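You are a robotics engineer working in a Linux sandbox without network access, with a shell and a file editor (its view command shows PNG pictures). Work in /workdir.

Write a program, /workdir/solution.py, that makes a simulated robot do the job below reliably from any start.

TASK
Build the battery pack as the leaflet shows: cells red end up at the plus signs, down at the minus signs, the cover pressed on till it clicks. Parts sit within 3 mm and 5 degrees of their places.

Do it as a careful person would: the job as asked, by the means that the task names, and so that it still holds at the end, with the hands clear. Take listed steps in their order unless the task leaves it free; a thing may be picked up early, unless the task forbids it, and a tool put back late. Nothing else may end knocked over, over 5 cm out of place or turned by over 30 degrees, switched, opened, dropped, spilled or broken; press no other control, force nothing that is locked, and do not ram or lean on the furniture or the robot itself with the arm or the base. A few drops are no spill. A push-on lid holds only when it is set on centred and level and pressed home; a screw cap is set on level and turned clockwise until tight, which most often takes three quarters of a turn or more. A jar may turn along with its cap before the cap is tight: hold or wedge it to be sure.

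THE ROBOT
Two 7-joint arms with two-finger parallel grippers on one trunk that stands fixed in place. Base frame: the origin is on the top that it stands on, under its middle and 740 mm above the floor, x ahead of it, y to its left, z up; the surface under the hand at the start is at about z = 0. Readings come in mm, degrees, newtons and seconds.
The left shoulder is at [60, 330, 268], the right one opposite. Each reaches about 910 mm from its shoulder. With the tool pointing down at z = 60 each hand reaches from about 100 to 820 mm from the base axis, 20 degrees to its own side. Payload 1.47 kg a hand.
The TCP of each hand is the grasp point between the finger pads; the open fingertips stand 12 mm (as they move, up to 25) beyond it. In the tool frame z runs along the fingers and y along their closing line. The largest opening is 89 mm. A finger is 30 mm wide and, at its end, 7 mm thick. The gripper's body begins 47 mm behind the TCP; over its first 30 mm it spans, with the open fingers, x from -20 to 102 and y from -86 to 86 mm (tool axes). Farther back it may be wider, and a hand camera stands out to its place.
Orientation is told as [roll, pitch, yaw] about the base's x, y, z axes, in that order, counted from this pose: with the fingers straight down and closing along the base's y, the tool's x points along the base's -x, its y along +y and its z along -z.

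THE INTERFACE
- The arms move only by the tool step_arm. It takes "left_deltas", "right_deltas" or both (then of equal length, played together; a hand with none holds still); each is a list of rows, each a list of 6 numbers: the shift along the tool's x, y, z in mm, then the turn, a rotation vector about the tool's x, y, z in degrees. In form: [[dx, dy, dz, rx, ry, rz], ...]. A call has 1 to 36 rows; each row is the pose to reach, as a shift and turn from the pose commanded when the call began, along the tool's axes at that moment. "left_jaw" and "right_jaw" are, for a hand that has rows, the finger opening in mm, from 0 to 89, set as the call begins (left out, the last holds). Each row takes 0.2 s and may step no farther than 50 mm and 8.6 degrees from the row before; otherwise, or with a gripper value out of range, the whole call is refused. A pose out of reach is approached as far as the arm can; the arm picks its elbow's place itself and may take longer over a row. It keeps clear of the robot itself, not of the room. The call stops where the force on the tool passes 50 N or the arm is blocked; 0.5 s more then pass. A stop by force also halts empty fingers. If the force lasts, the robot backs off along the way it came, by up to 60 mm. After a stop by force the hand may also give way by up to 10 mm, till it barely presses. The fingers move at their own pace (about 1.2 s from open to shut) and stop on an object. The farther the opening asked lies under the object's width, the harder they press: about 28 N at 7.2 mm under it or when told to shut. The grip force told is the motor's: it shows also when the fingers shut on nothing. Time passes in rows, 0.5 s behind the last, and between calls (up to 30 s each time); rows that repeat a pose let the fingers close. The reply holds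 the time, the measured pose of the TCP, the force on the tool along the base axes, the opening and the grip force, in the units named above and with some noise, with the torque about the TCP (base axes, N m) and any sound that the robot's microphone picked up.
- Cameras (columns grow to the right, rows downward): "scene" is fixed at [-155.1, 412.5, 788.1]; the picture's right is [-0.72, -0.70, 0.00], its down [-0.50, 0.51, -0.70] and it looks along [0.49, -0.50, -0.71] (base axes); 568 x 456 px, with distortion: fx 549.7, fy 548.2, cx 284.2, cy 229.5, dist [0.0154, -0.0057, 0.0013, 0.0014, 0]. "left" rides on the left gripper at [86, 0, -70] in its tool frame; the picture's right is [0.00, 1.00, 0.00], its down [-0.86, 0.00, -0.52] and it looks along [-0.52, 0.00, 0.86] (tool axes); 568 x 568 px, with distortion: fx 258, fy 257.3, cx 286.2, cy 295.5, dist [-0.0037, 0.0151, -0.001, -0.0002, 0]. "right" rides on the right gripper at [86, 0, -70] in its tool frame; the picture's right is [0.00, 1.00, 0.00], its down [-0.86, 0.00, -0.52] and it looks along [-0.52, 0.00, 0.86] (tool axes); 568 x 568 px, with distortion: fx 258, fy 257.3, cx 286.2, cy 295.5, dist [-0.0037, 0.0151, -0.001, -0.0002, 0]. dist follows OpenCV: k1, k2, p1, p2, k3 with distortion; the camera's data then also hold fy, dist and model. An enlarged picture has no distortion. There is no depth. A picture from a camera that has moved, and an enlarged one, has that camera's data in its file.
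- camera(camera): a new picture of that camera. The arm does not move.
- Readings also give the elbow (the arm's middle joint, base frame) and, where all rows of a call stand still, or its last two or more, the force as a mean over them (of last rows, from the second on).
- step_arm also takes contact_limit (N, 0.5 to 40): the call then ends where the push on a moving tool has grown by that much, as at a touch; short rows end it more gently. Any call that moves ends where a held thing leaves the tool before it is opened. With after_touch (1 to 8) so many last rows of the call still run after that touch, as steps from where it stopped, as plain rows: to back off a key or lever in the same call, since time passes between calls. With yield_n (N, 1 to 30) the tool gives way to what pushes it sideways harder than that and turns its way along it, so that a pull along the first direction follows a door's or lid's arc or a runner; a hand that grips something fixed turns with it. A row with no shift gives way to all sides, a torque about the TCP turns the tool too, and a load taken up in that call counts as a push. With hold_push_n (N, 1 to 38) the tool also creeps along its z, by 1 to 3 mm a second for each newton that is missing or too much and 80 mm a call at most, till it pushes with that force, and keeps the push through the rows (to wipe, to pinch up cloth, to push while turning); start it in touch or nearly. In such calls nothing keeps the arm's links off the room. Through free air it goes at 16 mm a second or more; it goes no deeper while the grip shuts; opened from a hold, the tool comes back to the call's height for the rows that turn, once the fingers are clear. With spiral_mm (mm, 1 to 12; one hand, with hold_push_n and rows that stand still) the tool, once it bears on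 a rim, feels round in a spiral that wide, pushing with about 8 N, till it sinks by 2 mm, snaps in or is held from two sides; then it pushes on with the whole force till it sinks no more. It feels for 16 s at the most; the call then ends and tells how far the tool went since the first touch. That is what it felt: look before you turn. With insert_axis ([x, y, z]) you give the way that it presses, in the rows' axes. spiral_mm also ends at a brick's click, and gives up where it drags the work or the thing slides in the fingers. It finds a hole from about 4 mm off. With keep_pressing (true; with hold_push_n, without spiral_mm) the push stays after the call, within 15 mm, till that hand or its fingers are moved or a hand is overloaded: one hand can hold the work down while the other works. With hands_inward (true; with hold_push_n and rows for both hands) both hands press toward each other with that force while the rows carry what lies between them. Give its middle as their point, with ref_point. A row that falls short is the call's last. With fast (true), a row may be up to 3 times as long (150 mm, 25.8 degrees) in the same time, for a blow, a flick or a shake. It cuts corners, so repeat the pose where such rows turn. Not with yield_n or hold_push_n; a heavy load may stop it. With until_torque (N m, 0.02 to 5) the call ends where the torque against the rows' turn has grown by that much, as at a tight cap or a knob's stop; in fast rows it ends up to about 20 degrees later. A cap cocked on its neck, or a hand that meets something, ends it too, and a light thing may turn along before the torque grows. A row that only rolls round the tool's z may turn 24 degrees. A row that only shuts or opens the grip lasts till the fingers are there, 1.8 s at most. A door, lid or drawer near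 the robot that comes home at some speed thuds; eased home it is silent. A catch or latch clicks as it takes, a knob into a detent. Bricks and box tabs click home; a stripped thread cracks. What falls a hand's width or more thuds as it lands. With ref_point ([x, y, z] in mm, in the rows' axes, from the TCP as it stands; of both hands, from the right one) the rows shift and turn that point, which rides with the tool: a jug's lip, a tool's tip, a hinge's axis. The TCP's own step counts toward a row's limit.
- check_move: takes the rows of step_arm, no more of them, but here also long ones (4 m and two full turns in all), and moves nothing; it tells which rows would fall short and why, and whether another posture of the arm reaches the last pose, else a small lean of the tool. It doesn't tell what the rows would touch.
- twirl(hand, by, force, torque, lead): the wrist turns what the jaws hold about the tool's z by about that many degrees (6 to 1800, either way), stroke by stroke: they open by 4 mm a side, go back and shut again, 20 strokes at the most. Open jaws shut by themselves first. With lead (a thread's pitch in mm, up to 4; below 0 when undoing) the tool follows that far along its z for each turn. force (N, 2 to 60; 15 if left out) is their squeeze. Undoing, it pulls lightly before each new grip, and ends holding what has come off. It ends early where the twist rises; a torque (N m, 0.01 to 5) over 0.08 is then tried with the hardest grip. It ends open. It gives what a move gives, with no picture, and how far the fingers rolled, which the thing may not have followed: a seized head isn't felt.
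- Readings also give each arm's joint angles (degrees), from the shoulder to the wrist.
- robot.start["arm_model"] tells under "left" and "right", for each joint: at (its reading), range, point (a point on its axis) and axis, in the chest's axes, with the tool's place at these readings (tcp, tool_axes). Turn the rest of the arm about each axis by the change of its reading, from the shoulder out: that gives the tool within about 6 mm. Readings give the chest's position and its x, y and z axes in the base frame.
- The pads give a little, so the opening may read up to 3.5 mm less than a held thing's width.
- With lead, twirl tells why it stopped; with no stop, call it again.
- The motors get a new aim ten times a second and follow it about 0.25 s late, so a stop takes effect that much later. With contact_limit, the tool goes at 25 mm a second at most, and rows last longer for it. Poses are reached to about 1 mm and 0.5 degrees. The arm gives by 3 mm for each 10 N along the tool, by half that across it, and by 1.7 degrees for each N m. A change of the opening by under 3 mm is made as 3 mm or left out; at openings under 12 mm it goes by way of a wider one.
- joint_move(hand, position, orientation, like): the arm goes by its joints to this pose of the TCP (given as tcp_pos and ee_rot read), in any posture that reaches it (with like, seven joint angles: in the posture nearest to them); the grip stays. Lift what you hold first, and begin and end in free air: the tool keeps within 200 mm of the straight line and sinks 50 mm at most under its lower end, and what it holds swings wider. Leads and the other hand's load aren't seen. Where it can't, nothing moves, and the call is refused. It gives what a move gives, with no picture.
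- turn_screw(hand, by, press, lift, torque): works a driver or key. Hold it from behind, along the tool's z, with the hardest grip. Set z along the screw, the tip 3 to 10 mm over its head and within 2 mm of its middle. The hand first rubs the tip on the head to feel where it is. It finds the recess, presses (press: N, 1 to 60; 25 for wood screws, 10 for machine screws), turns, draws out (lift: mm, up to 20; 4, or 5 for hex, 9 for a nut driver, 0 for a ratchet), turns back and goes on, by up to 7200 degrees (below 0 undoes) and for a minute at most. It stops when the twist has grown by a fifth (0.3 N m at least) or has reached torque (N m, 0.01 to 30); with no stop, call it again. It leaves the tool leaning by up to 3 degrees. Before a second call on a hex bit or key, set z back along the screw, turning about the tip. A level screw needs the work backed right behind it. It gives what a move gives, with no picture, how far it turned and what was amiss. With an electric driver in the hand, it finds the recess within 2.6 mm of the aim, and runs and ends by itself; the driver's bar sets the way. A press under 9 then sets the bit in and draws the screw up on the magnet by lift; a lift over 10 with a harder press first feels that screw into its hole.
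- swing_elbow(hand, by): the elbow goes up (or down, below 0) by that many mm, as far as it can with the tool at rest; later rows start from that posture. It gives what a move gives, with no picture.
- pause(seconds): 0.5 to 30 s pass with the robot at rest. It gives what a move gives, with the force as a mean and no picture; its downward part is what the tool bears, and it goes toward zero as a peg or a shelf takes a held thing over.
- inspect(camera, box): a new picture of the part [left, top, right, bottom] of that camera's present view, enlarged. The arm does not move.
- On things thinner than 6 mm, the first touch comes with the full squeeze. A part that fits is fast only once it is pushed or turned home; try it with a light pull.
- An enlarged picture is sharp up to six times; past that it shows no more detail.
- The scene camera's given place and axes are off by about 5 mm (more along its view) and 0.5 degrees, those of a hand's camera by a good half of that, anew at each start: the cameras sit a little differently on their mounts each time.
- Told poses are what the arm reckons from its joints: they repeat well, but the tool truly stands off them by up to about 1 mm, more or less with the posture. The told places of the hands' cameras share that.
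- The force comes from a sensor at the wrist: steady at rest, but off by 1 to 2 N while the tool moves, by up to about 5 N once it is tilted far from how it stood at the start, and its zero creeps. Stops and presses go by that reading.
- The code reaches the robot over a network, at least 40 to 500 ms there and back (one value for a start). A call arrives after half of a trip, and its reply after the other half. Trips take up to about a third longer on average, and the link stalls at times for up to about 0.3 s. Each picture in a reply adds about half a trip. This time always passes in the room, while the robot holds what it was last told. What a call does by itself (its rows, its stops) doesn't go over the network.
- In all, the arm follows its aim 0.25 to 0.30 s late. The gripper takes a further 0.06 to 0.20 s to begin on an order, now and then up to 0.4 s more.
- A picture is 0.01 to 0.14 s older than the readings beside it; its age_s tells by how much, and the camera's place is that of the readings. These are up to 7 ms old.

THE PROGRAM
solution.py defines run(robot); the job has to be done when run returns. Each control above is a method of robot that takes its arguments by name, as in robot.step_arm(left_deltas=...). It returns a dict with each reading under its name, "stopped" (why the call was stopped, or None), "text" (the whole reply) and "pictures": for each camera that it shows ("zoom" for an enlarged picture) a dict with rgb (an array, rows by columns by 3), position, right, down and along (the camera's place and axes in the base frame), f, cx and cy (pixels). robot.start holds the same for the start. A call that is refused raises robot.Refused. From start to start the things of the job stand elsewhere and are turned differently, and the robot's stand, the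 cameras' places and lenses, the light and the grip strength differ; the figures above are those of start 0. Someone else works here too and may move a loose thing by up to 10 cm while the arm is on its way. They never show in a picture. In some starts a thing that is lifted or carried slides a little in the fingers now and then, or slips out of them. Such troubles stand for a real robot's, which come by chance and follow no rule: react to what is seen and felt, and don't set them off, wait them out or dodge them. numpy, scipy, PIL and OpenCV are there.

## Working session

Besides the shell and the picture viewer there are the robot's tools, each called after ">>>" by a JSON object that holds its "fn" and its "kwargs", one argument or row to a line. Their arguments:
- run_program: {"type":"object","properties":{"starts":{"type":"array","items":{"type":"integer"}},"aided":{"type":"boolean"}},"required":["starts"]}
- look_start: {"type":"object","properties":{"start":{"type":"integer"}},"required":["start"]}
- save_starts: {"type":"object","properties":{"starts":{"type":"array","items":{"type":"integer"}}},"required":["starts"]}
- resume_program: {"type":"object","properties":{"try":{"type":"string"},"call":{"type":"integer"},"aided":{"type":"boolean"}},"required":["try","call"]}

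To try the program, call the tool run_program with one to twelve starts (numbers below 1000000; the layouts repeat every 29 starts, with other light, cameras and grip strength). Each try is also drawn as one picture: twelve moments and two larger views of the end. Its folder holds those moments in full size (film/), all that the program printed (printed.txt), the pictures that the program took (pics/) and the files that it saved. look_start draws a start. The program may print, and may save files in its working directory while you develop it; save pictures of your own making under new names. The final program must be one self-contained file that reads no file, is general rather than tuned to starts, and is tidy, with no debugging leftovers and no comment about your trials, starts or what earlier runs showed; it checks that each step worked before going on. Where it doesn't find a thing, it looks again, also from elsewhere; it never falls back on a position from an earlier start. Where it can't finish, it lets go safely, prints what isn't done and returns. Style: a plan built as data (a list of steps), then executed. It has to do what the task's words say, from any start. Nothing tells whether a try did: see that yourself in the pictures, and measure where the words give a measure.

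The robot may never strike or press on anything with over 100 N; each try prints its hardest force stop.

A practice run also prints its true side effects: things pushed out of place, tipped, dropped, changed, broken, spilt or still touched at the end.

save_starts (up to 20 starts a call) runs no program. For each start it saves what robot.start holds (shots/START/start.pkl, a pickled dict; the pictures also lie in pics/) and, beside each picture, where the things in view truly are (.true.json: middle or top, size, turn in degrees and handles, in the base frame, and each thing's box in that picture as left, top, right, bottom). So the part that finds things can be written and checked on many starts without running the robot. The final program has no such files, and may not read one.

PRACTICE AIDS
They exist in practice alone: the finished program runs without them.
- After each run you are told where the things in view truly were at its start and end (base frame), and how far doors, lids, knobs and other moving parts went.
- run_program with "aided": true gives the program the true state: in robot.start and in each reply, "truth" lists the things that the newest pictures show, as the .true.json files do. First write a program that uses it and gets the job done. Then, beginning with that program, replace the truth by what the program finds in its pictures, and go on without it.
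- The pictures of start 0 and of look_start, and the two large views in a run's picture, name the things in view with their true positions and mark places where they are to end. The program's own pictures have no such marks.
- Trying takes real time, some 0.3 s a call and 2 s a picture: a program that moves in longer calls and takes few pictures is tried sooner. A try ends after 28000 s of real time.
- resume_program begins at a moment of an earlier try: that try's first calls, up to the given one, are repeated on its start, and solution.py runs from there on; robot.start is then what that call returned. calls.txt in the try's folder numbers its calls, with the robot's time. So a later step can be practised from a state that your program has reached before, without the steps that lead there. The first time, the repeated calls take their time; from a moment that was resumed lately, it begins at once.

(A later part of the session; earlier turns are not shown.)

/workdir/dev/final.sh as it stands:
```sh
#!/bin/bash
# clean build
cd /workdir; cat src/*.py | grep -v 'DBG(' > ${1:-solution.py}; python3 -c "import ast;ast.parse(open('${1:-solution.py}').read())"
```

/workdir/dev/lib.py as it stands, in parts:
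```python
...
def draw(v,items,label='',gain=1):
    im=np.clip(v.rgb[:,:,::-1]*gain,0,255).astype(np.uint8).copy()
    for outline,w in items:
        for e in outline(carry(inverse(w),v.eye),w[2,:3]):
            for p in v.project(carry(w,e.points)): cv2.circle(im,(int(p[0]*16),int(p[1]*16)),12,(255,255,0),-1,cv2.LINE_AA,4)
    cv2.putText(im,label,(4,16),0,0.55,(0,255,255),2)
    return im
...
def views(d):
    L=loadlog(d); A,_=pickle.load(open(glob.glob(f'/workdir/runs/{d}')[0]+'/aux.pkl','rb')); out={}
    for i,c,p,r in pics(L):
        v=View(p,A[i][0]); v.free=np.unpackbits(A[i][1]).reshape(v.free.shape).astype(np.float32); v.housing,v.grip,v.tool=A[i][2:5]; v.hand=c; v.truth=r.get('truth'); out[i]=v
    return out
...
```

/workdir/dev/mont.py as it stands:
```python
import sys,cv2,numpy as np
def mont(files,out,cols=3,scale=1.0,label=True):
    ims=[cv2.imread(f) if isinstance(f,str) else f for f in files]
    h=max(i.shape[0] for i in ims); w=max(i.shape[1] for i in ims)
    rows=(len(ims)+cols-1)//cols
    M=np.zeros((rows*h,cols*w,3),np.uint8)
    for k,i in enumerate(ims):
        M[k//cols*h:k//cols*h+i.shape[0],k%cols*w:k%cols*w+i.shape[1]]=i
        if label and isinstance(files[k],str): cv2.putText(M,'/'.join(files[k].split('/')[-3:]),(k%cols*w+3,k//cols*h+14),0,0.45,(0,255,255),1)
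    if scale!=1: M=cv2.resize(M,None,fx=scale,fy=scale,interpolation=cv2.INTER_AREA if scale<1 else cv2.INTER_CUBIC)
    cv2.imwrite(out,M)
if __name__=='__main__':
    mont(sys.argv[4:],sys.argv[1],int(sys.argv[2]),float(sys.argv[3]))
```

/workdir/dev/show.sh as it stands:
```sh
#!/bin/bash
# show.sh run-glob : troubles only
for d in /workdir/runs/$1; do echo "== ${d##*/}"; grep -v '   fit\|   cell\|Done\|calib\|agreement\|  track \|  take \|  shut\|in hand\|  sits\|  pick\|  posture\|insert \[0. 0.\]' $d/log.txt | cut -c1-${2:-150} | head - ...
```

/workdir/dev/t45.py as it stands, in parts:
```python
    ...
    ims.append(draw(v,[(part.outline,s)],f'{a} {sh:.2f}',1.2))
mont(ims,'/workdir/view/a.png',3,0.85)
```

>>> {"fn": "run_program", "kwargs": {
  "starts": [204,205,207,208,209,211,212,214,215,216,220,223]
}}

```text
start 204: the program ran to its end; ended at 421 s after 251 calls; force stops 0; side effects: none; picture: runs/021_start204/film.png
truly, at the start (base frame, mm): green cell middle [261.0, 292.0, 44.0], turned -90.0 degrees; green cell middle [260.0, 242.0, 44.0], turned -90.0 degrees; green cell middle [260.0, 192.0, 44.0], turned -90.0 degrees; green cell middle [311.0, 317.0, 44.0], turned -90.0 degrees; green cell middle [310.0, 267.0, 44.0], turned -90.0 degrees; green cell middle [310.0, 217.0, 44.0], turned -90.0 degrees; green cell middle [310.0, 167.0, 44.0], turned -90.0 degrees; green cell middle [361.0, 291.0, 44.0], turned -90.0 degrees; green cell middle [360.0, 241.0, 44.0], turned -90.0 degrees; green cell middle [436.0, 173.0, 42.0], turned -38.0 degrees; blue circuit board middle [433.0, 241.0, 37.0], turned -90.0 degrees; white cell spacer middle [319.0, -341.0, 22.0], turned -96.0 degrees; yellow contact plate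 middle [397.0, -349.0, 19.0], turned -96.0 degrees; red pack cover middle [250.0, -277.0, 26.0], turned 76.0 degrees; cell board middle [340.0, 241.0, 15.0], turned -90.0 degrees; cell housing middle [349.0, -50.0, 53.0], turned -90.0 degrees
truly, at the end (base frame, mm): green cell middle [351.0, -71.0, 51.0], turned -101.0 degrees; green cell middle [331.0, -8.0, 51.0], turned -90.0 degrees; green cell middle [331.0, -71.0, 51.0], turned -91.0 degrees; green cell middle [352.0, -92.0, 51.0], turned -90.0 degrees; green cell middle [352.0, -7.0, 51.0], turned -101.0 degrees; green cell middle [330.0, -28.0, 51.0], turned -90.0 degrees; green cell middle [352.0, -49.0, 51.0], turned -37.0 degrees; blue circuit board middle [366.0, -49.0, 55.0], turned -90.0 degrees; red pack cover middle [345.0, -50.0, 79.0], turned 90.0 degrees; cell board middle [339.0, 242.0, 15.0], turned -90.0 degrees; pack parts board middle [303.0, -339.0, 9.0], turned -96.0 degrees; orange t-shirt middle [455.0, -564.0, 35.0], its own corners (two of the hem, then the upper outer ends) [[460.0, -483.0, 2.0], [478.0, -559.0, 1.0], [357.0, -580.0, 1.0], [528.0, -503.0, 3.0]], the middle of its top edge [403.0, -655.0, 2.0], 17% lying open; battery leaflet middle [571.0, -99.0, 133.0], turned -85.0 degrees; cell housing middle [349.0, -50.0, 53.0], turned -90.0 degrees; pack jig middle [345.0, -50.0, 16.0], turned -90.0 degrees
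[250 417s] Done: cover pressed on.

start 205: the program ran to its end; ended at 468 s after 236 calls; force stops 0; side effects: none; picture: runs/021_start205/film.png
truly, at the start (base frame, mm): green cell middle [219.0, 141.0, 44.0], turned -86.0 degrees; green cell middle [222.0, 91.0, 44.0], turned -86.0 degrees; green cell middle [225.0, 41.0, 44.0], turned -86.0 degrees; green cell middle [267.0, 169.0, 44.0], turned -86.0 degrees; green cell middle [270.0, 119.0, 44.0], turned -86.0 degrees; green cell middle [273.0, 70.0, 44.0], turned -86.0 degrees; green cell middle [276.0, 20.0, 44.0], turned -86.0 degrees; green cell middle [319.0, 148.0, 44.0], turned -86.0 degrees; green cell middle [322.0, 98.0, 44.0], turned -86.0 degrees; green cell middle [394.0, 20.0, 42.0], turned 75.0 degrees; blue circuit board middle [395.0, 102.0, 37.0], turned -86.0 degrees; white cell spacer middle [296.0, -480.0, 22.0], turned -88.0 degrees; yellow contact plate middle [374.0, -477.0, 19.0], turned -88.0 degrees; red pack cover middle [168.0, -465.0, 26.0], turned 68.0 degrees; battery leaflet middle [554.0, -218.0, 133.0], turned -91.0 degrees; cell housing middle [299.0, -200.0, 53.0], turned -90.0 degrees
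truly, at the end (base frame, mm): green cell middle [281.0, -242.0, 51.0], turned -84.0 degrees; green cell middle [281.0, -221.0, 51.0], turned -83.0 degrees; green cell middle [281.0, -158.0, 51.0], turned -83.0 degrees; green cell middle [280.0, -179.0, 51.0], turned -84.0 degrees; green cell middle [301.0, -200.0, 51.0], turned -86.0 degrees; green cell middle [301.0, -179.0, 51.0], turned -83.0 degrees; green cell middle [281.0, -200.0, 51.0], turned -84.0 degrees; green cell middle [302.0, -158.0, 51.0], turned -83.0 degrees; green cell middle [302.0, -222.0, 51.0], turned -82.0 degrees; green cell middle [302.0, -242.0, 51.0], turned 76.0 degrees; blue circuit board middle [316.0, -201.0, 55.0], turned -90.0 degrees; red pack cover middle [295.0, -200.0, 79.0], turned 90.0 degrees; cell board middle [302.0, 96.0, 15.0], turned -86.0 degrees; pack parts board middle [280.0, -481.0, 9.0], turned -88.0 degrees; orange t-shirt middle [405.0, -714.0, 35.0], its own corners (two of the hem, then the upper outer ends) [[410.0, -633.0, 2.0], [428.0, -709.0, 1.0], [307.0, -730.0, 1.0], [478.0, -653.0, 3.0]], the middle of its top edge [353.0, -806.0, 2.0], 17% lying open; cell housing middle [299.0, -200.0, 53.0], turned -90.0 degrees
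[235 464s] Done: cover pressed on.

start 207: the program ran to its end; ended at 444 s after 248 calls; force stops 0; side effects: none; picture: runs/021_start207/film.png
truly, at the start (base frame, mm): green cell middle [202.0, 390.0, 33.0], turned -161.0 degrees; green cell middle [270.0, 335.0, 44.0], turned -90.0 degrees; green cell middle [198.0, 282.0, 33.0], turned 12.0 degrees; green cell middle [320.0, 410.0, 44.0], turned -90.0 degrees; green cell middle [320.0, 360.0, 44.0], turned -90.0 degrees; green cell middle [320.0, 310.0, 44.0], turned -90.0 degrees; green cell middle [320.0, 260.0, 44.0], turned -90.0 degrees; green cell middle [370.0, 385.0, 44.0], turned -90.0 degrees; green cell middle [370.0, 335.0, 44.0], turned -90.0 degrees; green cell middle [370.0, 285.0, 44.0], turned -90.0 degrees; blue circuit board middle [443.0, 335.0, 37.0], turned -90.0 degrees; white cell spacer middle [359.0, -222.0, 22.0], turned -97.0 degrees; yellow contact plate middle [437.0, -232.0, 19.0], turned -97.0 degrees; red pack cover middle [265.0, -179.0, 26.0], turned -85.0 degrees; battery leaflet middle [603.0, 50.0, 133.0], turned -90.0 degrees; cell housing middle [349.0, 50.0, 53.0], turned -90.0 degrees
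truly, at the end (base frame, mm): green cell middle [331.0, 8.0, 51.0], turned 140.0 degrees; green cell middle [331.0, 29.0, 51.0], turned -88.0 degrees; green cell middle [351.0, 8.0, 51.0], turned -48.0 degrees; green cell middle [330.0, 71.0, 51.0], turned -90.0 degrees; green cell middle [351.0, 93.0, 51.0], turned -90.0 degrees; green cell middle [351.0, 71.0, 51.0], turned -90.0 degrees; green cell middle [351.0, 50.0, 51.0], turned -90.0 degrees; green cell middle [330.0, 93.0, 51.0], turned -90.0 degrees; green cell middle [352.0, 29.0, 51.0], turned -89.0 degrees; green cell middle [331.0, 50.0, 51.0], turned -90.0 degrees; blue circuit board middle [366.0, 50.0, 55.0], turned -90.0 degrees; red pack cover middle [345.0, 50.0, 79.0], turned -90.0 degrees; cell board middle [350.0, 335.0, 15.0], turned -90.0 degrees; pack parts board middle [344.0, -220.0, 9.0], turned -97.0 degrees; orange t-shirt middle [455.0, -464.0, 35.0], its own corners (two of the hem, then the upper outer ends) [[460.0, -383.0, 2.0], [478.0, -459.0, 1.0], [357.0, -480.0, 1.0], [528.0, -403.0, 3.0]], the middle of its top edge [402.0, -556.0, 2.0], 17% lying open; cell housing middle [349.0, 50.0, 53.0], turned -90.0 degrees
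[247 441s] Done: cover pressed on.

start 208: the program ran to its end; ended at 401 s after 248 calls; force stops 0; side effects: none; picture: runs/021_start208/film.png
truly, at the start (base frame, mm): green cell middle [277.0, 386.0, 44.0], turned -87.0 degrees; green cell middle [279.0, 336.0, 44.0], turned -87.0 degrees; green cell middle [201.0, 282.0, 33.0], turned -89.0 degrees; green cell middle [325.0, 413.0, 44.0], turned -87.0 degrees; green cell middle [328.0, 364.0, 44.0], turned -87.0 degrees; green cell middle [330.0, 314.0, 44.0], turned -87.0 degrees; green cell middle [332.0, 264.0, 44.0], turned -87.0 degrees; green cell middle [377.0, 391.0, 44.0], turned -87.0 degrees; green cell middle [379.0, 341.0, 44.0], turned -87.0 degrees; green cell middle [426.0, 262.0, 42.0], turned -178.0 degrees; blue circuit board middle [452.0, 344.0, 37.0], turned -87.0 degrees; white cell spacer middle [343.0, -256.0, 22.0], turned -90.0 degrees; yellow contact plate middle [421.0, -257.0, 19.0], turned -90.0 degrees; red pack cover middle [234.0, -189.0, 26.0], turned -53.0 degrees; battery leaflet middle [603.0, 50.0, 133.0], turned -90.0 degrees; cell housing middle [349.0, 50.0, 53.0], turned -90.0 degrees
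truly, at the end (base frame, mm): green cell middle [331.0, 93.0, 51.0], turned -86.0 degrees; green cell middle [352.0, 71.0, 51.0], turned -85.0 degrees; green cell middle [330.0, 8.0, 51.0], turned -126.0 degrees; green cell middle [330.0, 71.0, 51.0], turned -78.0 degrees; green cell middle [331.0, 50.0, 51.0], turned -86.0 degrees; green cell middle [331.0, 29.0, 51.0], turned -76.0 degrees; green cell middle [352.0, 50.0, 51.0], turned -88.0 degrees; green cell middle [351.0, 92.0, 51.0], turned -86.0 degrees; green cell middle [352.0, 29.0, 51.0], turned -79.0 degrees; green cell middle [352.0, 8.0, 51.0], turned -175.0 degrees; blue circuit board middle [366.0, 50.0, 55.0], turned -90.0 degrees; red pack cover middle [345.0, 50.0, 79.0], turned -90.0 degrees; cell board middle [359.0, 340.0, 15.0], turned -87.0 degrees; pack parts board middle [327.0, -256.0, 9.0], turned -90.0 degrees; orange t-shirt middle [455.0, -464.0, 35.0], its own corners (two of the hem, then the upper outer ends) [[460.0, -383.0, 2.0], [478.0, -459.0, 1.0], [357.0, -480.0, 1.0], [528.0, -403.0, 3.0]], the middle of its top edge [402.0, -556.0, 2.0], 17% lying open; cell housing middle [349.0, 50.0, 53.0], turned -90.0 degrees
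[247 397s] Done: cover pressed on.

start 209: the program ran to its end; ended at 462 s after 247 calls; force stops 0; side effects: none; picture: runs/021_start209/film.png
truly, at the start (base frame, mm): green cell middle [212.0, 238.0, 33.0], turned -164.0 degrees; green cell middle [270.0, 185.0, 44.0], turned -90.0 degrees; green cell middle [234.0, 134.0, 42.0], turned 7.0 degrees; green cell middle [320.0, 260.0, 44.0], turned -90.0 degrees; green cell middle [320.0, 210.0, 44.0], turned -90.0 degrees; green cell middle [320.0, 160.0, 44.0], turned -90.0 degrees; green cell middle [320.0, 110.0, 44.0], turned -90.0 degrees; green cell middle [370.0, 235.0, 44.0], turned -90.0 degrees; green cell middle [370.0, 185.0, 44.0], turned -90.0 degrees; green cell middle [370.0, 135.0, 44.0], turned -90.0 degrees; blue circuit board middle [443.0, 185.0, 37.0], turned -90.0 degrees; white cell spacer middle [369.0, -381.0, 22.0], turned -92.0 degrees; yellow contact plate middle [447.0, -384.0, 19.0], turned -92.0 degrees; red pack cover middle [275.0, -320.0, 26.0], turned 69.0 degrees; cell housing middle [349.0, -100.0, 53.0], turned -90.0 degrees; cell board middle [350.0, 185.0, 15.0], turned -90.0 degrees
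truly, at the end (base frame, mm): green cell middle [331.0, -141.0, 51.0], turned -163.0 degrees; green cell middle [330.0, -120.0, 51.0], turned -90.0 degrees; green cell middle [351.0, -142.0, 51.0], turned 12.0 degrees; green cell middle [351.0, -79.0, 51.0], turned -93.0 degrees; green cell middle [330.0, -99.0, 51.0], turned -90.0 degrees; green cell middle [330.0, -78.0, 51.0], turned -90.0 degrees; green cell middle [351.0, -99.0, 51.0], turned -90.0 degrees; green cell middle [330.0, -57.0, 51.0], turned -90.0 degrees; green cell middle [351.0, -121.0, 51.0], turned -91.0 degrees; green cell middle [351.0, -57.0, 51.0], turned -102.0 degrees; blue circuit board middle [365.0, -99.0, 55.0], turned -90.0 degrees; red pack cover middle [345.0, -99.0, 79.0], turned 90.0 degrees; cell board middle [350.0, 185.0, 15.0], turned -90.0 degrees; pack parts board middle [353.0, -380.0, 9.0], turned -92.0 degrees; orange t-shirt middle [455.0, -614.0, 35.0], its own corners (two of the hem, then the upper outer ends) [[460.0, -533.0, 2.0], [478.0, -609.0, 1.0], [357.0, -630.0, 1.0], [528.0, -553.0, 3.0]], the middle of its top edge [402.0, -706.0, 2.0], 17% lying open; cell housing middle [349.0, -99.0, 53.0], turned -90.0 degrees
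[246 459s] Done: cover pressed on.

start 211: the program ran to its end; ended at 375 s after 228 calls; force stops 0; side effects: none; picture: runs/021_start211/film.png
truly, at the start (base frame, mm): green cell middle [270.0, 290.0, 44.0], turned -92.0 degrees; green cell middle [268.0, 240.0, 44.0], turned -92.0 degrees; green cell middle [265.0, 190.0, 44.0], turned -92.0 degrees; green cell middle [321.0, 312.0, 44.0], turned -92.0 degrees; green cell middle [318.0, 263.0, 44.0], turned -92.0 degrees; green cell middle [316.0, 213.0, 44.0], turned -92.0 degrees; green cell middle [314.0, 163.0, 44.0], turned -92.0 degrees; green cell middle [369.0, 285.0, 44.0], turned -92.0 degrees; green cell middle [367.0, 236.0, 44.0], turned -92.0 degrees; green cell middle [452.0, 158.0, 42.0], turned 141.0 degrees; blue circuit board middle [440.0, 233.0, 37.0], turned -92.0 degrees; white cell spacer middle [369.0, -323.0, 22.0], turned -82.0 degrees; yellow contact plate middle [446.0, -312.0, 19.0], turned -82.0 degrees; red pack cover middle [282.0, -336.0, 26.0], turned -82.0 degrees; cell housing middle [349.0, -50.0, 53.0], turned -90.0 degrees; cell board middle [347.0, 236.0, 15.0], turned -92.0 degrees
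truly, at the end (base frame, mm): green cell middle [330.0, -92.0, 51.0], turned -79.0 degrees; green cell middle [330.0, -71.0, 51.0], turned -95.0 degrees; green cell middle [352.0, -7.0, 51.0], turned -94.0 degrees; green cell middle [352.0, -71.0, 51.0], turned -94.0 degrees; green cell middle [352.0, -50.0, 51.0], turned -93.0 degrees; green cell middle [352.0, -29.0, 51.0], turned -95.0 degrees; green cell middle [331.0, -50.0, 51.0], turned -94.0 degrees; green cell middle [331.0, -8.0, 51.0], turned -94.0 degrees; green cell middle [331.0, -29.0, 51.0], turned -94.0 degrees; green cell middle [352.0, -92.0, 51.0], turned 142.0 degrees; blue circuit board middle [366.0, -50.0, 55.0], turned -90.0 degrees; red pack cover middle [345.0, -50.0, 79.0], turned -90.0 degrees; cell board middle [347.0, 236.0, 15.0], turned -92.0 degrees; pack parts board middle [353.0, -325.0, 9.0], turned -82.0 degrees; orange t-shirt middle [455.0, -564.0, 35.0], its own corners (two of the hem, then the upper outer ends) [[460.0, -483.0, 2.0], [478.0, -559.0, 1.0], [357.0, -580.0, 1.0], [528.0, -503.0, 3.0]], the middle of its top edge [403.0, -655.0, 2.0], 17% lying open; cell housing middle [349.0, -50.0, 53.0], turned -90.0 degrees
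[227 372s] Done: cover pressed on.

start 212: the program ran to its end; ended at 392 s after 236 calls; force stops 0; side effects: none; picture: runs/021_start212/film.png
truly, at the start (base frame, mm): green cell middle [181.0, 285.0, 33.0], turned 178.0 degrees; green cell middle [270.0, 235.0, 44.0], turned -90.0 degrees; green cell middle [270.0, 185.0, 44.0], turned -90.0 degrees; green cell middle [320.0, 310.0, 44.0], turned -90.0 degrees; green cell middle [320.0, 260.0, 44.0], turned -90.0 degrees; green cell middle [320.0, 210.0, 44.0], turned -90.0 degrees; green cell middle [320.0, 160.0, 44.0], turned -90.0 degrees; green cell middle [370.0, 285.0, 44.0], turned -90.0 degrees; green cell middle [370.0, 235.0, 44.0], turned -90.0 degrees; green cell middle [370.0, 185.0, 44.0], turned -90.0 degrees; blue circuit board middle [443.0, 235.0, 37.0], turned -90.0 degrees; white cell spacer middle [374.0, -336.0, 22.0], turned -88.0 degrees; yellow contact plate middle [452.0, -334.0, 19.0], turned -88.0 degrees; red pack cover middle [256.0, -311.0, 26.0], turned -94.0 degrees; cell housing middle [349.0, -50.0, 53.0], turned -90.0 degrees; cell board middle [350.0, 235.0, 15.0], turned -90.0 degrees
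truly, at the end (base frame, mm): green cell middle [331.0, -71.0, 51.0], turned -90.0 degrees; green cell middle [352.0, -8.0, 51.0], turned -90.0 degrees; green cell middle [331.0, -29.0, 51.0], turned -90.0 degrees; green cell middle [352.0, -50.0, 51.0], turned -90.0 degrees; green cell middle [352.0, -28.0, 51.0], turned -90.0 degrees; green cell middle [331.0, -50.0, 51.0], turned -90.0 degrees; green cell middle [331.0, -7.0, 51.0], turned -90.0 degrees; green cell middle [352.0, -71.0, 51.0], turned -88.0 degrees; green cell middle [352.0, -91.0, 51.0], turned -90.0 degrees; blue circuit board middle [367.0, -50.0, 55.0], turned -90.0 degrees; red pack cover middle [345.0, -50.0, 79.0], turned -90.0 degrees; cell board middle [350.0, 235.0, 15.0], turned -90.0 degrees; pack parts board middle [358.0, -337.0, 9.0], turned -88.0 degrees; orange t-shirt middle [455.0, -564.0, 35.0], its own corners (two of the hem, then the upper outer ends) [[460.0, -483.0, 2.0], [478.0, -559.0, 1.0], [357.0, -580.0, 1.0], [528.0, -503.0, 3.0]], the middle of its top edge [403.0, -655.0, 2.0], 17% lying open; cell housing middle [349.0, -50.0, 53.0], turned -90.0 degrees; pack jig middle [345.0, -50.0, 16.0], turned -90.0 degrees
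[235 389s] Done: cover pressed on.

start 214: the program ran to its end; ended at 465 s after 240 calls; force stops 0; side effects: none; picture: runs/021_start214/film.png
truly, at the start (base frame, mm): green cell middle [182.0, 279.0, 33.0], turned -116.0 degrees; green cell middle [277.0, 242.0, 44.0], turned -92.0 degrees; green cell middle [220.0, 199.0, 33.0], turned 25.0 degrees; green cell middle [330.0, 315.0, 44.0], turned -92.0 degrees; green cell middle [328.0, 265.0, 44.0], turned -92.0 degrees; green cell middle [327.0, 215.0, 44.0], turned -92.0 degrees; green cell middle [311.0, 125.0, 33.0], turned 20.0 degrees; green cell middle [379.0, 289.0, 44.0], turned -92.0 degrees; green cell middle [377.0, 239.0, 44.0], turned -92.0 degrees; green cell middle [376.0, 189.0, 44.0], turned -92.0 degrees; blue circuit board middle [450.0, 237.0, 37.0], turned -92.0 degrees; white cell spacer middle [325.0, -360.0, 22.0], turned -89.0 degrees; yellow contact plate middle [403.0, -358.0, 19.0], turned -89.0 degrees; red pack cover middle [214.0, -293.0, 26.0], turned -4.0 degrees; battery leaflet middle [577.0, -168.0, 133.0], turned -86.0 degrees; cell board middle [357.0, 239.0, 15.0], turned -92.0 degrees
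truly, at the end (base frame, mm): green cell middle [330.0, -91.0, 51.0], turned -155.0 degrees; green cell middle [352.0, -71.0, 51.0], turned -93.0 degrees; green cell middle [351.0, -49.0, 51.0], turned 24.0 degrees; green cell middle [351.0, -28.0, 51.0], turned -93.0 degrees; green cell middle [330.0, -8.0, 51.0], turned -93.0 degrees; green cell middle [331.0, -71.0, 51.0], turned -103.0 degrees; green cell middle [351.0, -92.0, 51.0], turned 20.0 degrees; green cell middle [351.0, -7.0, 51.0], turned -93.0 degrees; green cell middle [331.0, -28.0, 51.0], turned -94.0 degrees; green cell middle [330.0, -50.0, 51.0], turned -93.0 degrees; blue circuit board middle [366.0, -50.0, 55.0], turned -90.0 degrees; red pack cover middle [345.0, -50.0, 79.0], turned 90.0 degrees; cell board middle [357.0, 239.0, 15.0], turned -92.0 degrees; pack parts board middle [309.0, -360.0, 9.0], turned -89.0 degrees; orange t-shirt middle [455.0, -564.0, 35.0], its own corners (two of the hem, then the upper outer ends) [[460.0, -483.0, 2.0], [478.0, -559.0, 1.0], [357.0, -580.0, 1.0], [528.0, -503.0, 3.0]], the middle of its top edge [402.0, -656.0, 2.0], 17% lying open; battery leaflet middle [577.0, -168.0, 133.0], turned -86.0 degrees
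[239 461s] Done: cover pressed on.

start 215: the program ran to its end; ended at 511 s after 252 calls; force stops 0; side effects: none; picture: runs/021_start215/film.png
truly, at the start (base frame, mm): green cell middle [196.0, 177.0, 33.0], turned -80.0 degrees; green cell middle [270.0, 135.0, 44.0], turned -90.0 degrees; green cell middle [228.0, 80.0, 42.0], turned 50.0 degrees; green cell middle [320.0, 210.0, 44.0], turned -90.0 degrees; green cell middle [320.0, 160.0, 44.0], turned -90.0 degrees; green cell middle [320.0, 110.0, 44.0], turned -90.0 degrees; green cell middle [320.0, 60.0, 44.0], turned -90.0 degrees; green cell middle [370.0, 185.0, 44.0], turned -90.0 degrees; green cell middle [370.0, 135.0, 44.0], turned -90.0 degrees; green cell middle [370.0, 85.0, 44.0], turned -90.0 degrees; blue circuit board middle [443.0, 135.0, 37.0], turned -90.0 degrees; white cell spacer middle [355.0, -421.0, 22.0], turned -90.0 degrees; yellow contact plate middle [433.0, -421.0, 19.0], turned -90.0 degrees; red pack cover middle [258.0, -374.0, 26.0], turned -116.0 degrees; cell housing middle [349.0, -150.0, 53.0], turned -90.0 degrees; pack jig middle [345.0, -150.0, 16.0], turned -90.0 degrees
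truly, at the end (base frame, mm): green cell middle [331.0, -191.0, 51.0], turned -77.0 degrees; green cell middle [330.0, -129.0, 51.0], turned -90.0 degrees; green cell middle [351.0, -191.0, 51.0], turned 54.0 degrees; green cell middle [351.0, -129.0, 51.0], turned -90.0 degrees; green cell middle [330.0, -108.0, 51.0], turned -91.0 degrees; green cell middle [330.0, -170.0, 51.0], turned -90.0 degrees; green cell middle [351.0, -149.0, 51.0], turned -90.0 degrees; green cell middle [351.0, -107.0, 51.0], turned -90.0 degrees; green cell middle [351.0, -170.0, 51.0], turned -92.0 degrees; green cell middle [330.0, -150.0, 51.0], turned -88.0 degrees; blue circuit board middle [365.0, -150.0, 55.0], turned -90.0 degrees; red pack cover middle [345.0, -149.0, 79.0], turned -90.0 degrees; cell board middle [350.0, 135.0, 15.0], turned -90.0 degrees; pack parts board middle [339.0, -421.0, 9.0], turned -90.0 degrees; orange t-shirt middle [455.0, -664.0, 35.0], its own corners (two of the hem, then the upper outer ends) [[460.0, -583.0, 2.0], [478.0, -659.0, 1.0], [357.0, -680.0, 1.0], [528.0, -603.0, 3.0]], the middle of its top edge [403.0, -755.0, 2.0], 17% lying open; cell housing middle [349.0, -149.0, 53.0], turned -90.0 degrees
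[251 507s] Done: cover pressed on.

start 216: the program ran to its end; ended at 401 s after 246 calls; force stops 0; side effects: none; picture: runs/021_start216/film.png
truly, at the start (base frame, mm): green cell middle [237.0, 290.0, 42.0], turned -103.0 degrees; green cell middle [267.0, 236.0, 44.0], turned -91.0 degrees; green cell middle [232.0, 177.0, 42.0], turned -94.0 degrees; green cell middle [318.0, 310.0, 44.0], turned -91.0 degrees; green cell middle [318.0, 260.0, 44.0], turned -91.0 degrees; green cell middle [317.0, 210.0, 44.0], turned -91.0 degrees; green cell middle [316.0, 160.0, 44.0], turned -91.0 degrees; green cell middle [406.0, 263.0, 42.0], turned 158.0 degrees; green cell middle [367.0, 234.0, 44.0], turned -91.0 degrees; green cell middle [367.0, 184.0, 44.0], turned -91.0 degrees; blue circuit board middle [440.0, 233.0, 37.0], turned -91.0 degrees; white cell spacer middle [364.0, -331.0, 22.0], turned -87.0 degrees; yellow contact plate middle [442.0, -326.0, 19.0], turned -87.0 degrees; red pack cover middle [276.0, -335.0, 26.0], turned -87.0 degrees; cell housing middle [349.0, -50.0, 53.0], turned -90.0 degrees; pack jig middle [345.0, -50.0, 16.0], turned -90.0 degrees
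truly, at the end (base frame, mm): green cell middle [330.0, -92.0, 51.0], turned -102.0 degrees; green cell middle [330.0, -71.0, 51.0], turned -92.0 degrees; green cell middle [351.0, -92.0, 51.0], turned -100.0 degrees; green cell middle [351.0, -71.0, 51.0], turned -87.0 degrees; green cell middle [351.0, -8.0, 51.0], turned -91.0 degrees; green cell middle [330.0, -29.0, 51.0], turned -103.0 degrees; green cell middle [330.0, -8.0, 51.0], turned -91.0 degrees; green cell middle [330.0, -50.0, 51.0], turned 160.0 degrees; green cell middle [351.0, -29.0, 51.0], turned -93.0 degrees; green cell middle [351.0, -50.0, 51.0], turned -90.0 degrees; blue circuit board middle [366.0, -50.0, 55.0], turned -90.0 degrees; yellow contact plate middle [341.0, -51.0, 85.0], turned -90.0 degrees; red pack cover middle [345.0, -50.0, 79.0], turned -90.0 degrees; cell board middle [347.0, 235.0, 15.0], turned -91.0 degrees; pack parts board middle [348.0, -331.0, 9.0], turned -87.0 degrees; orange t-shirt middle [455.0, -564.0, 35.0], its own corners (two of the hem, then the upper outer ends) [[460.0, -483.0, 2.0], [478.0, -559.0, 1.0], [357.0, -580.0, 1.0], [528.0, -503.0, 3.0]], the middle of its top edge [402.0, -656.0, 2.0], 17% lying open
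[245 398s] Done: cover pressed on.

start 220: the program ran to its end; ended at 405 s after 230 calls; force stops 0; side effects: none; picture: runs/021_start220/film.png
truly, at the start (base frame, mm): green cell middle [256.0, 177.0, 44.0], turned -86.0 degrees; green cell middle [260.0, 127.0, 44.0], turned -86.0 degrees; green cell middle [263.0, 77.0, 44.0], turned -86.0 degrees; green cell middle [304.0, 205.0, 44.0], turned -86.0 degrees; green cell middle [308.0, 155.0, 44.0], turned -86.0 degrees; green cell middle [311.0, 105.0, 44.0], turned -86.0 degrees; green cell middle [315.0, 55.0, 44.0], turned -86.0 degrees; green cell middle [356.0, 183.0, 44.0], turned -86.0 degrees; green cell middle [359.0, 134.0, 44.0], turned -86.0 degrees; green cell middle [363.0, 84.0, 44.0], turned -86.0 degrees; blue circuit board middle [432.0, 139.0, 37.0], turned -86.0 degrees; white cell spacer middle [339.0, -438.0, 22.0], turned -91.0 degrees; yellow contact plate middle [417.0, -440.0, 19.0], turned -91.0 degrees; red pack cover middle [251.0, -412.0, 26.0], turned 104.0 degrees; battery leaflet middle [585.0, -230.0, 133.0], turned -90.0 degrees; cell housing middle [349.0, -150.0, 53.0], turned -90.0 degrees
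truly, at the end (base frame, mm): green cell middle [352.0, -108.0, 51.0], turned -82.0 degrees; green cell middle [352.0, -129.0, 51.0], turned -83.0 degrees; green cell middle [351.0, -192.0, 51.0], turned -81.0 degrees; green cell middle [331.0, -128.0, 51.0], turned -82.0 degrees; green cell middle [331.0, -149.0, 51.0], turned -83.0 degrees; green cell middle [330.0, -171.0, 51.0], turned -83.0 degrees; green cell middle [331.0, -192.0, 51.0], turned -83.0 degrees; green cell middle [352.0, -150.0, 51.0], turned -86.0 degrees; green cell middle [352.0, -171.0, 51.0], turned -82.0 degrees; green cell middle [331.0, -108.0, 51.0], turned -83.0 degrees; blue circuit board middle [367.0, -149.0, 55.0], turned -90.0 degrees; red pack cover middle [345.0, -150.0, 79.0], turned 90.0 degrees; cell board middle [339.0, 132.0, 15.0], turned -86.0 degrees; pack parts board middle [323.0, -438.0, 9.0], turned -91.0 degrees; orange t-shirt middle [455.0, -664.0, 35.0], its own corners (two of the hem, then the upper outer ends) [[460.0, -583.0, 2.0], [478.0, -659.0, 1.0], [357.0, -680.0, 1.0], [528.0, -603.0, 3.0]], the middle of its top edge [403.0, -755.0, 2.0], 17% lying open; battery leaflet middle [585.0, -230.0, 133.0], turned -90.0 degrees
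[229 402s] Done: cover pressed on.

start 223: the program ran to its end; ended at 507 s after 250 calls; force stops 0; side effects: none; picture: runs/021_start223/film.png
truly, at the start (base frame, mm): green cell middle [141.0, 225.0, 33.0], turned 41.0 degrees; green cell middle [220.0, 185.0, 44.0], turned -90.0 degrees; green cell middle [147.0, 126.0, 33.0], turned -22.0 degrees; green cell middle [270.0, 260.0, 44.0], turned -90.0 degrees; green cell middle [270.0, 210.0, 44.0], turned -90.0 degrees; green cell middle [270.0, 160.0, 44.0], turned -90.0 degrees; green cell middle [270.0, 110.0, 44.0], turned -90.0 degrees; green cell middle [359.0, 229.0, 42.0], turned -36.0 degrees; green cell middle [320.0, 185.0, 44.0], turned -90.0 degrees; green cell middle [320.0, 135.0, 44.0], turned -90.0 degrees; blue circuit board middle [393.0, 185.0, 37.0], turned -90.0 degrees; white cell spacer middle [319.0, -377.0, 22.0], turned -91.0 degrees; yellow contact plate middle [397.0, -378.0, 19.0], turned -91.0 degrees; red pack cover middle [233.0, -420.0, 26.0], turned 82.0 degrees; cell housing middle [299.0, -100.0, 53.0], turned -90.0 degrees; battery leaflet middle [556.0, -92.0, 133.0], turned -91.0 degrees
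truly, at the end (base frame, mm): green cell middle [302.0, -79.0, 51.0], turned -89.0 degrees; green cell middle [281.0, -79.0, 51.0], turned -90.0 degrees; green cell middle [302.0, -58.0, 51.0], turned -90.0 degrees; green cell middle [302.0, -121.0, 51.0], turned -89.0 degrees; green cell middle [281.0, -58.0, 51.0], turned -90.0 degrees; green cell middle [280.0, -100.0, 51.0], turned -33.0 degrees; green cell middle [281.0, -121.0, 51.0], turned -90.0 degrees; green cell middle [302.0, -100.0, 51.0], turned -90.0 degrees; blue circuit board middle [316.0, -100.0, 55.0], turned -90.0 degrees; red pack cover middle [295.0, -100.0, 79.0], turned 90.0 degrees; cell board middle [300.0, 185.0, 15.0], turned -90.0 degrees; pack parts board middle [303.0, -377.0, 9.0], turned -91.0 degrees; orange t-shirt middle [405.0, -614.0, 35.0], its own corners (two of the hem, then the upper outer ends) [[410.0, -533.0, 2.0], [428.0, -609.0, 1.0], [307.0, -630.0, 1.0], [478.0, -553.0, 3.0]], the middle of its top edge [353.0, -706.0, 2.0], 17% lying open; cell housing middle [299.0, -100.0, 53.0], turned -90.0 degrees; pack jig middle [295.0, -100.0, 16.0], turned -90.0 degrees
[249 503s] Done: cover pressed on.
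```

```bash
cd /workdir && dev/show.sh '021*' 150 16 | grep -v 'mark\|press\|Done\|survey.*62\|survey.*61'; cd dev; export OMP_NUM_THREADS=1; cat > t53.py <<'EOF'
# per run: the picture with the board in hand (all ten cells) and the last one before the cover is fetched
from lib import *
import sys
a=[];b=[]
for d in sorted(sum([glob.glob('/workdir/runs/'+x) for x in sys.argv[1:]],[])):
    n=d.split('/')[-1]; V=views(n); K=sorted(V)
    i=[i for i in V if V[i].grip and V[i].grip[0]=='circuit board'][0]
    j=K[K.index([i for i in V if V[i].grip and V[i].grip[0]=='contact plate'][-1])+1]
    a.append(draw(V[i],[],n[9:]+':'+str(i),1.1)); b.append(draw(V[j],[],n[9:]+':'+str(j),1.1))
mont(a+b,'/workdir/view/a.png',6,0.4)
EOF
python3 t53.py '021*'
```

```text
== 021_start204
[244 410s]   ! snap None
== 021_start205
[229 454s]   ! snap None
== 021_start207
[241 433s]   ! snap None
== 021_start208
[241 390s]   ! snap None
== 021_start209
[240 450s]   ! snap None
== 021_start211
[221 365s]   ! snap None
== 021_start212
[229 381s]   ! snap None
== 021_start214
[233 451s]   ! snap None
== 021_start215
[130 268s]   insert [1. 0.] [-0.65 -1.59 44.42] rel 13.4 [-0.3  0.6  0.4]
[132 273s]   insert [0. 1.] [ 0.75 -0.89 14.02] rel 13.4 [-0.6 -0.4 -0.2]
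[245 497s]   ! snap None
== 021_start216
[239 390s]   ! snap None
== 021_start220
[223 393s]   ! snap None
== 021_start223
[243 493s]   ! snap None
```

View /workdir/view/a.png

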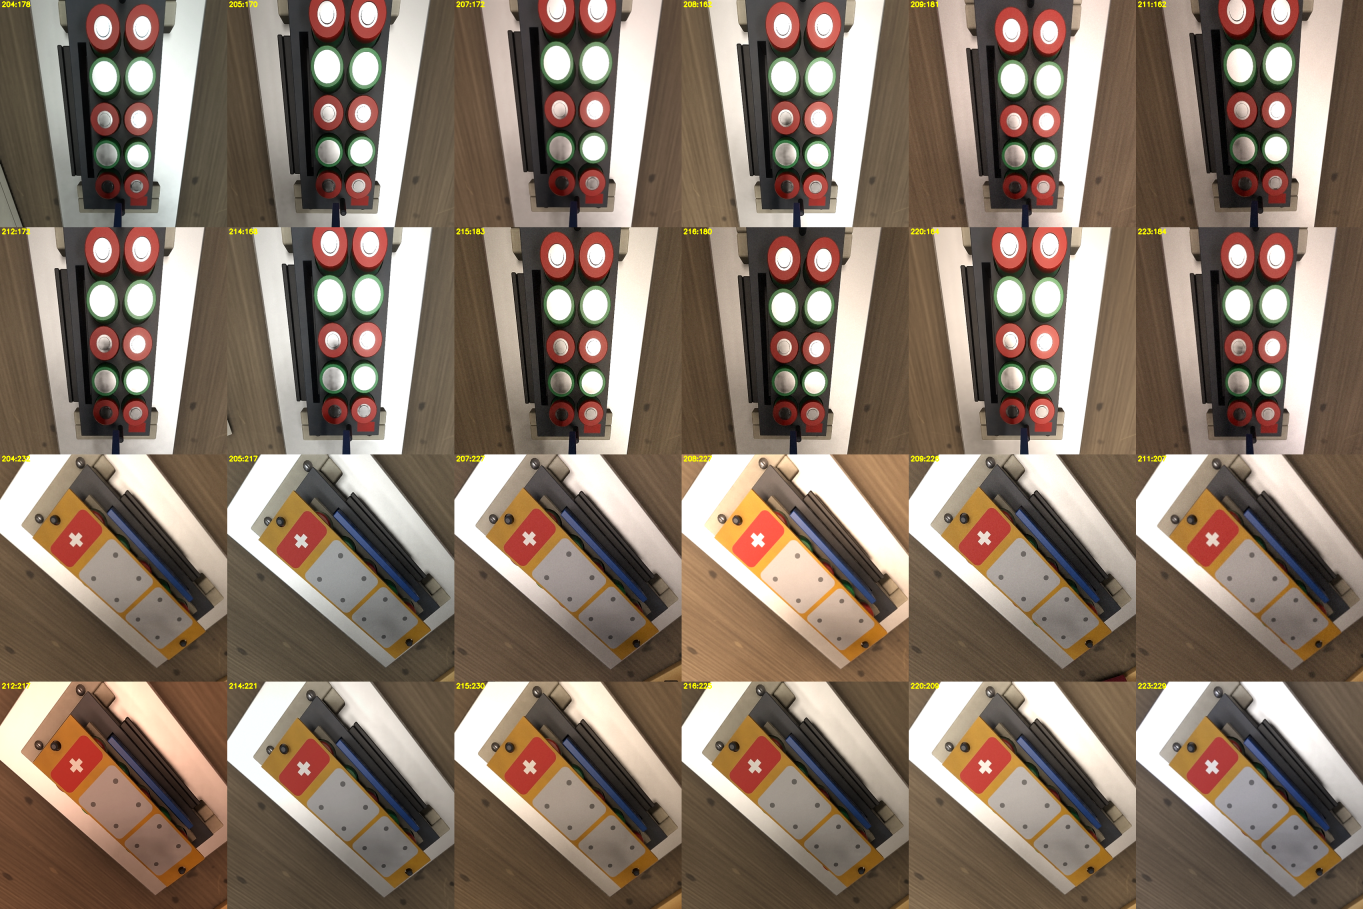

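```bash
cd /workdir/dev; ls ../view; export OMP_NUM_THREADS=1; cat > t55.py <<'EOF'
from lib import *
a=[]
for n in ('021_start204','021_start211','021_start214','021_start216'):
    V=views(n); K=sorted(V)
    a+= [draw(V[K[-1]],[],n[9:],1.3)]
mont(a,'/workdir/view/a.png',2,0.9)
EOF
python3 t55.py; ls ../runs/003_start0/pics ../runs/004_start0/pics | head -60; ls ../runs/021_start204/film
```

```text
a.png
b.png
c.png
d.png
../runs/003_start0/pics:
000_left.json
000_left.png
000_right.json
000_right.png
000_scene.json
000_scene.png
002_right.json
002_right.png
003_zoom.json
003_zoom.png
004_zoom.json
004_zoom.png
005_zoom.json
005_zoom.png
006_zoom.json
006_zoom.png
007_zoom.json
007_zoom.png
009_zoom.json
009_zoom.png
010_zoom.json
010_zoom.png
011_zoom.json
011_zoom.png
012_zoom.json
012_zoom.png
013_zoom.json
013_zoom.png
014_zoom.json
014_zoom.png
015_zoom.json
015_zoom.png
018_right.json
018_right.png
019_zoom.json
019_zoom.png
021_right.json
021_right.png
022_zoom.json
022_zoom.png
026_right.json
026_right.png
027_zoom.json
027_zoom.png
030_right.json
030_right.png
031_zoom.json
031_zoom.png
033_right.json
033_right.png
034_zoom.json
034_zoom.png
037_right.json
037_right.png
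038_zoom.json
038_zoom.png
040_right.json
040_right.png
041_zoom.json
00_0s.png
01_22s.png
02_60s.png
03_81s.png
04_107s.png
05_131s.png
06_165s.png
07_198s.png
08_249s.png
09_296s.png
10_369s.png
11_421s.png
```

View /workdir/view/a.png

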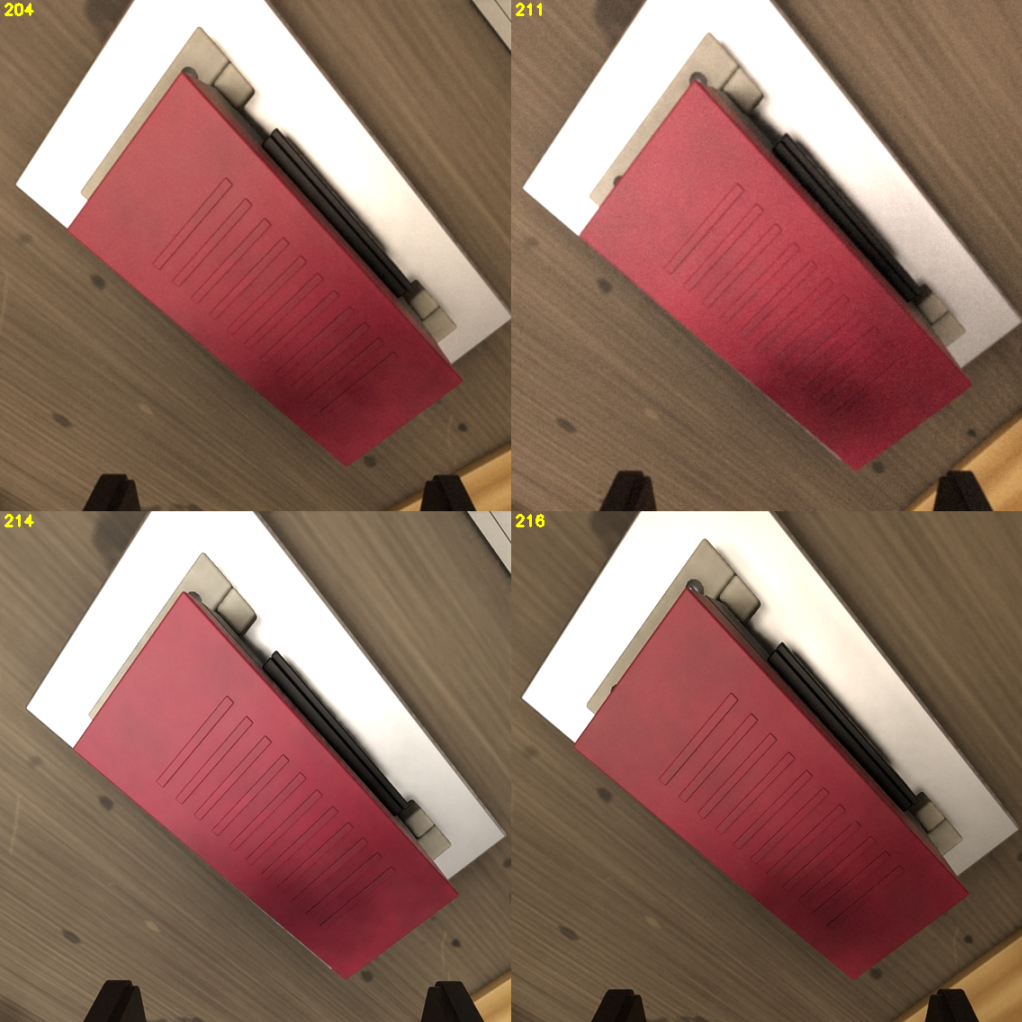

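```bash
cd /workdir/dev; python3 - <<'EOF'
import cv2,glob,numpy as np
from mont import mont
a=[]
for n in ('204','211','214','216'):
    im=cv2.imread(sorted(glob.glob(f'/workdir/runs/021_start{n}/film/11*'))[0]).astype(float)
    b,g,r=cv2.split(im); m=cv2.blur(((r>1.7*g)&(b>g)&(r>70)).astype(float),(25,25)); m[:,:270]=0
    y,x=np.unravel_index(m.argmax(),m.shape)
    c=cv2.resize(np.clip(im[y-35:y+55,x-45:x+45]*1.4,0,255).astype(np.uint8),(568,568),interpolation=cv2.INTER_CUBIC); cv2.putText(c,n,(4,30),0,1,(0,255,255),2); a.append(c)
for f in ('003','004','005','006','007','009','010','011','012','013','014','015'):
    c=cv2.resize(cv2.imread(f'/workdir/runs/003_start0/pics/{f}_zoom.png'),(568,568)); cv2.putText(c,f,(4,30),0,1,(0,255,255),2); a.append(c)
mont(a,'/workdir/view/a.png',4,0.55)
EOF
```

```text
(no output)
```

View /workdir/view/a.png

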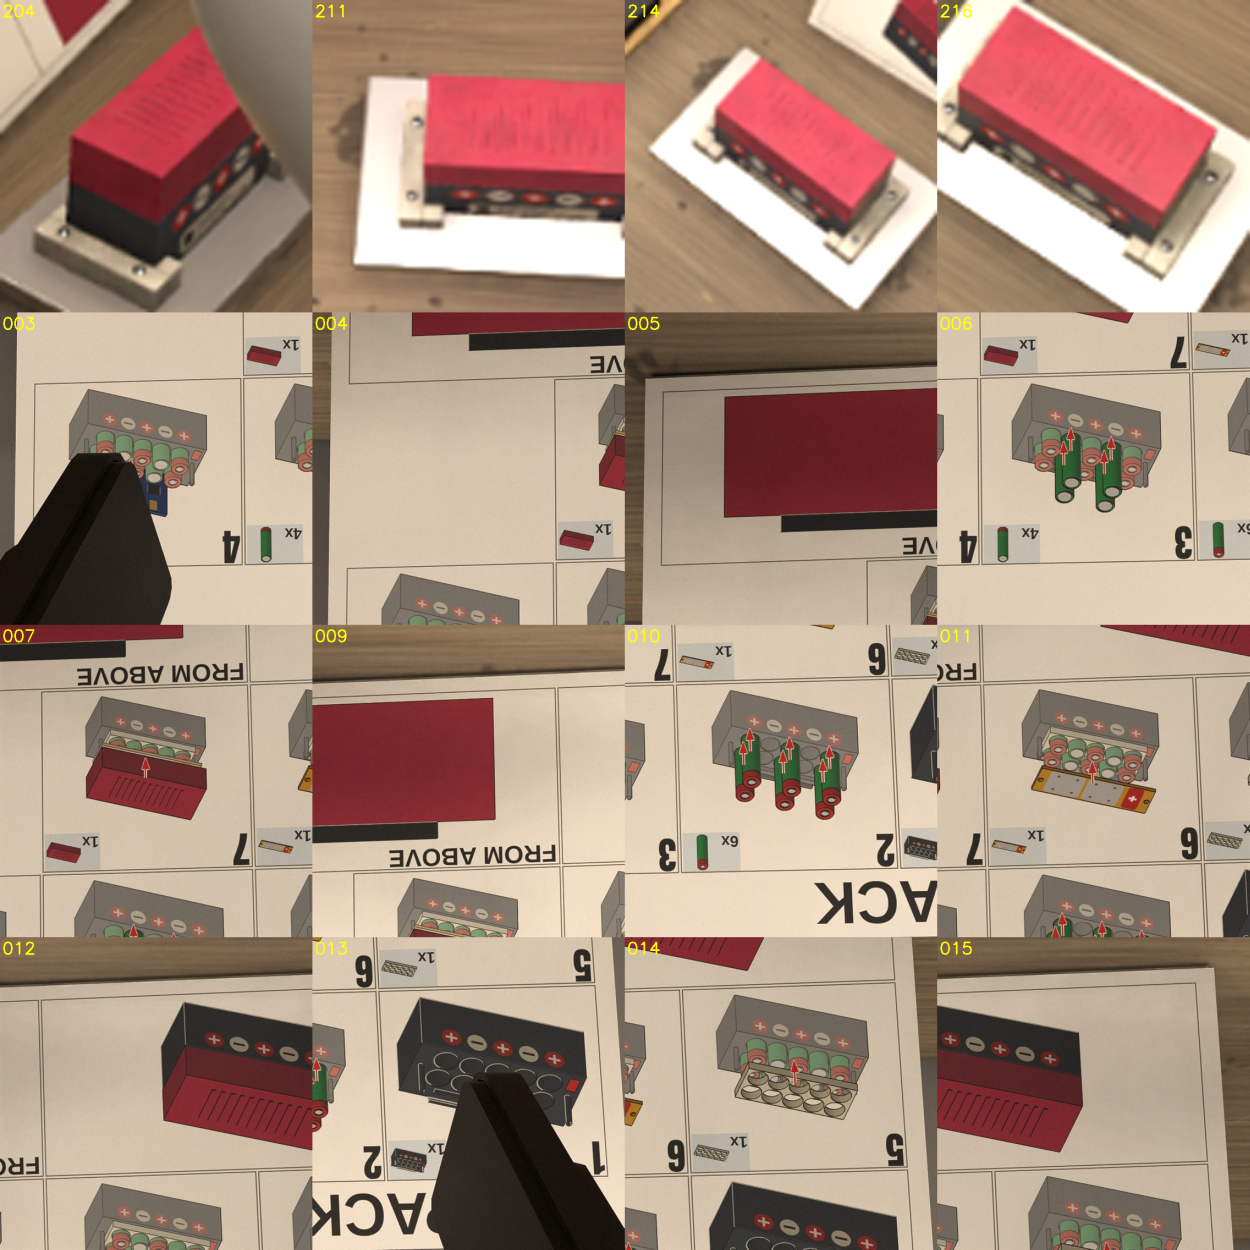

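```bash
cd /workdir && dev/final.sh && wc -l solution.py && grep -c 'DBG\|_Log\|pickle' solution.py; awk 'length>120' solution.py; md5sum solution.py; cp solution.py /workdir/dev/final_v1.py
```

```text
2019 solution.py
0
0c28dd9257e862697c1995f82ad61b7e  solution.py
```

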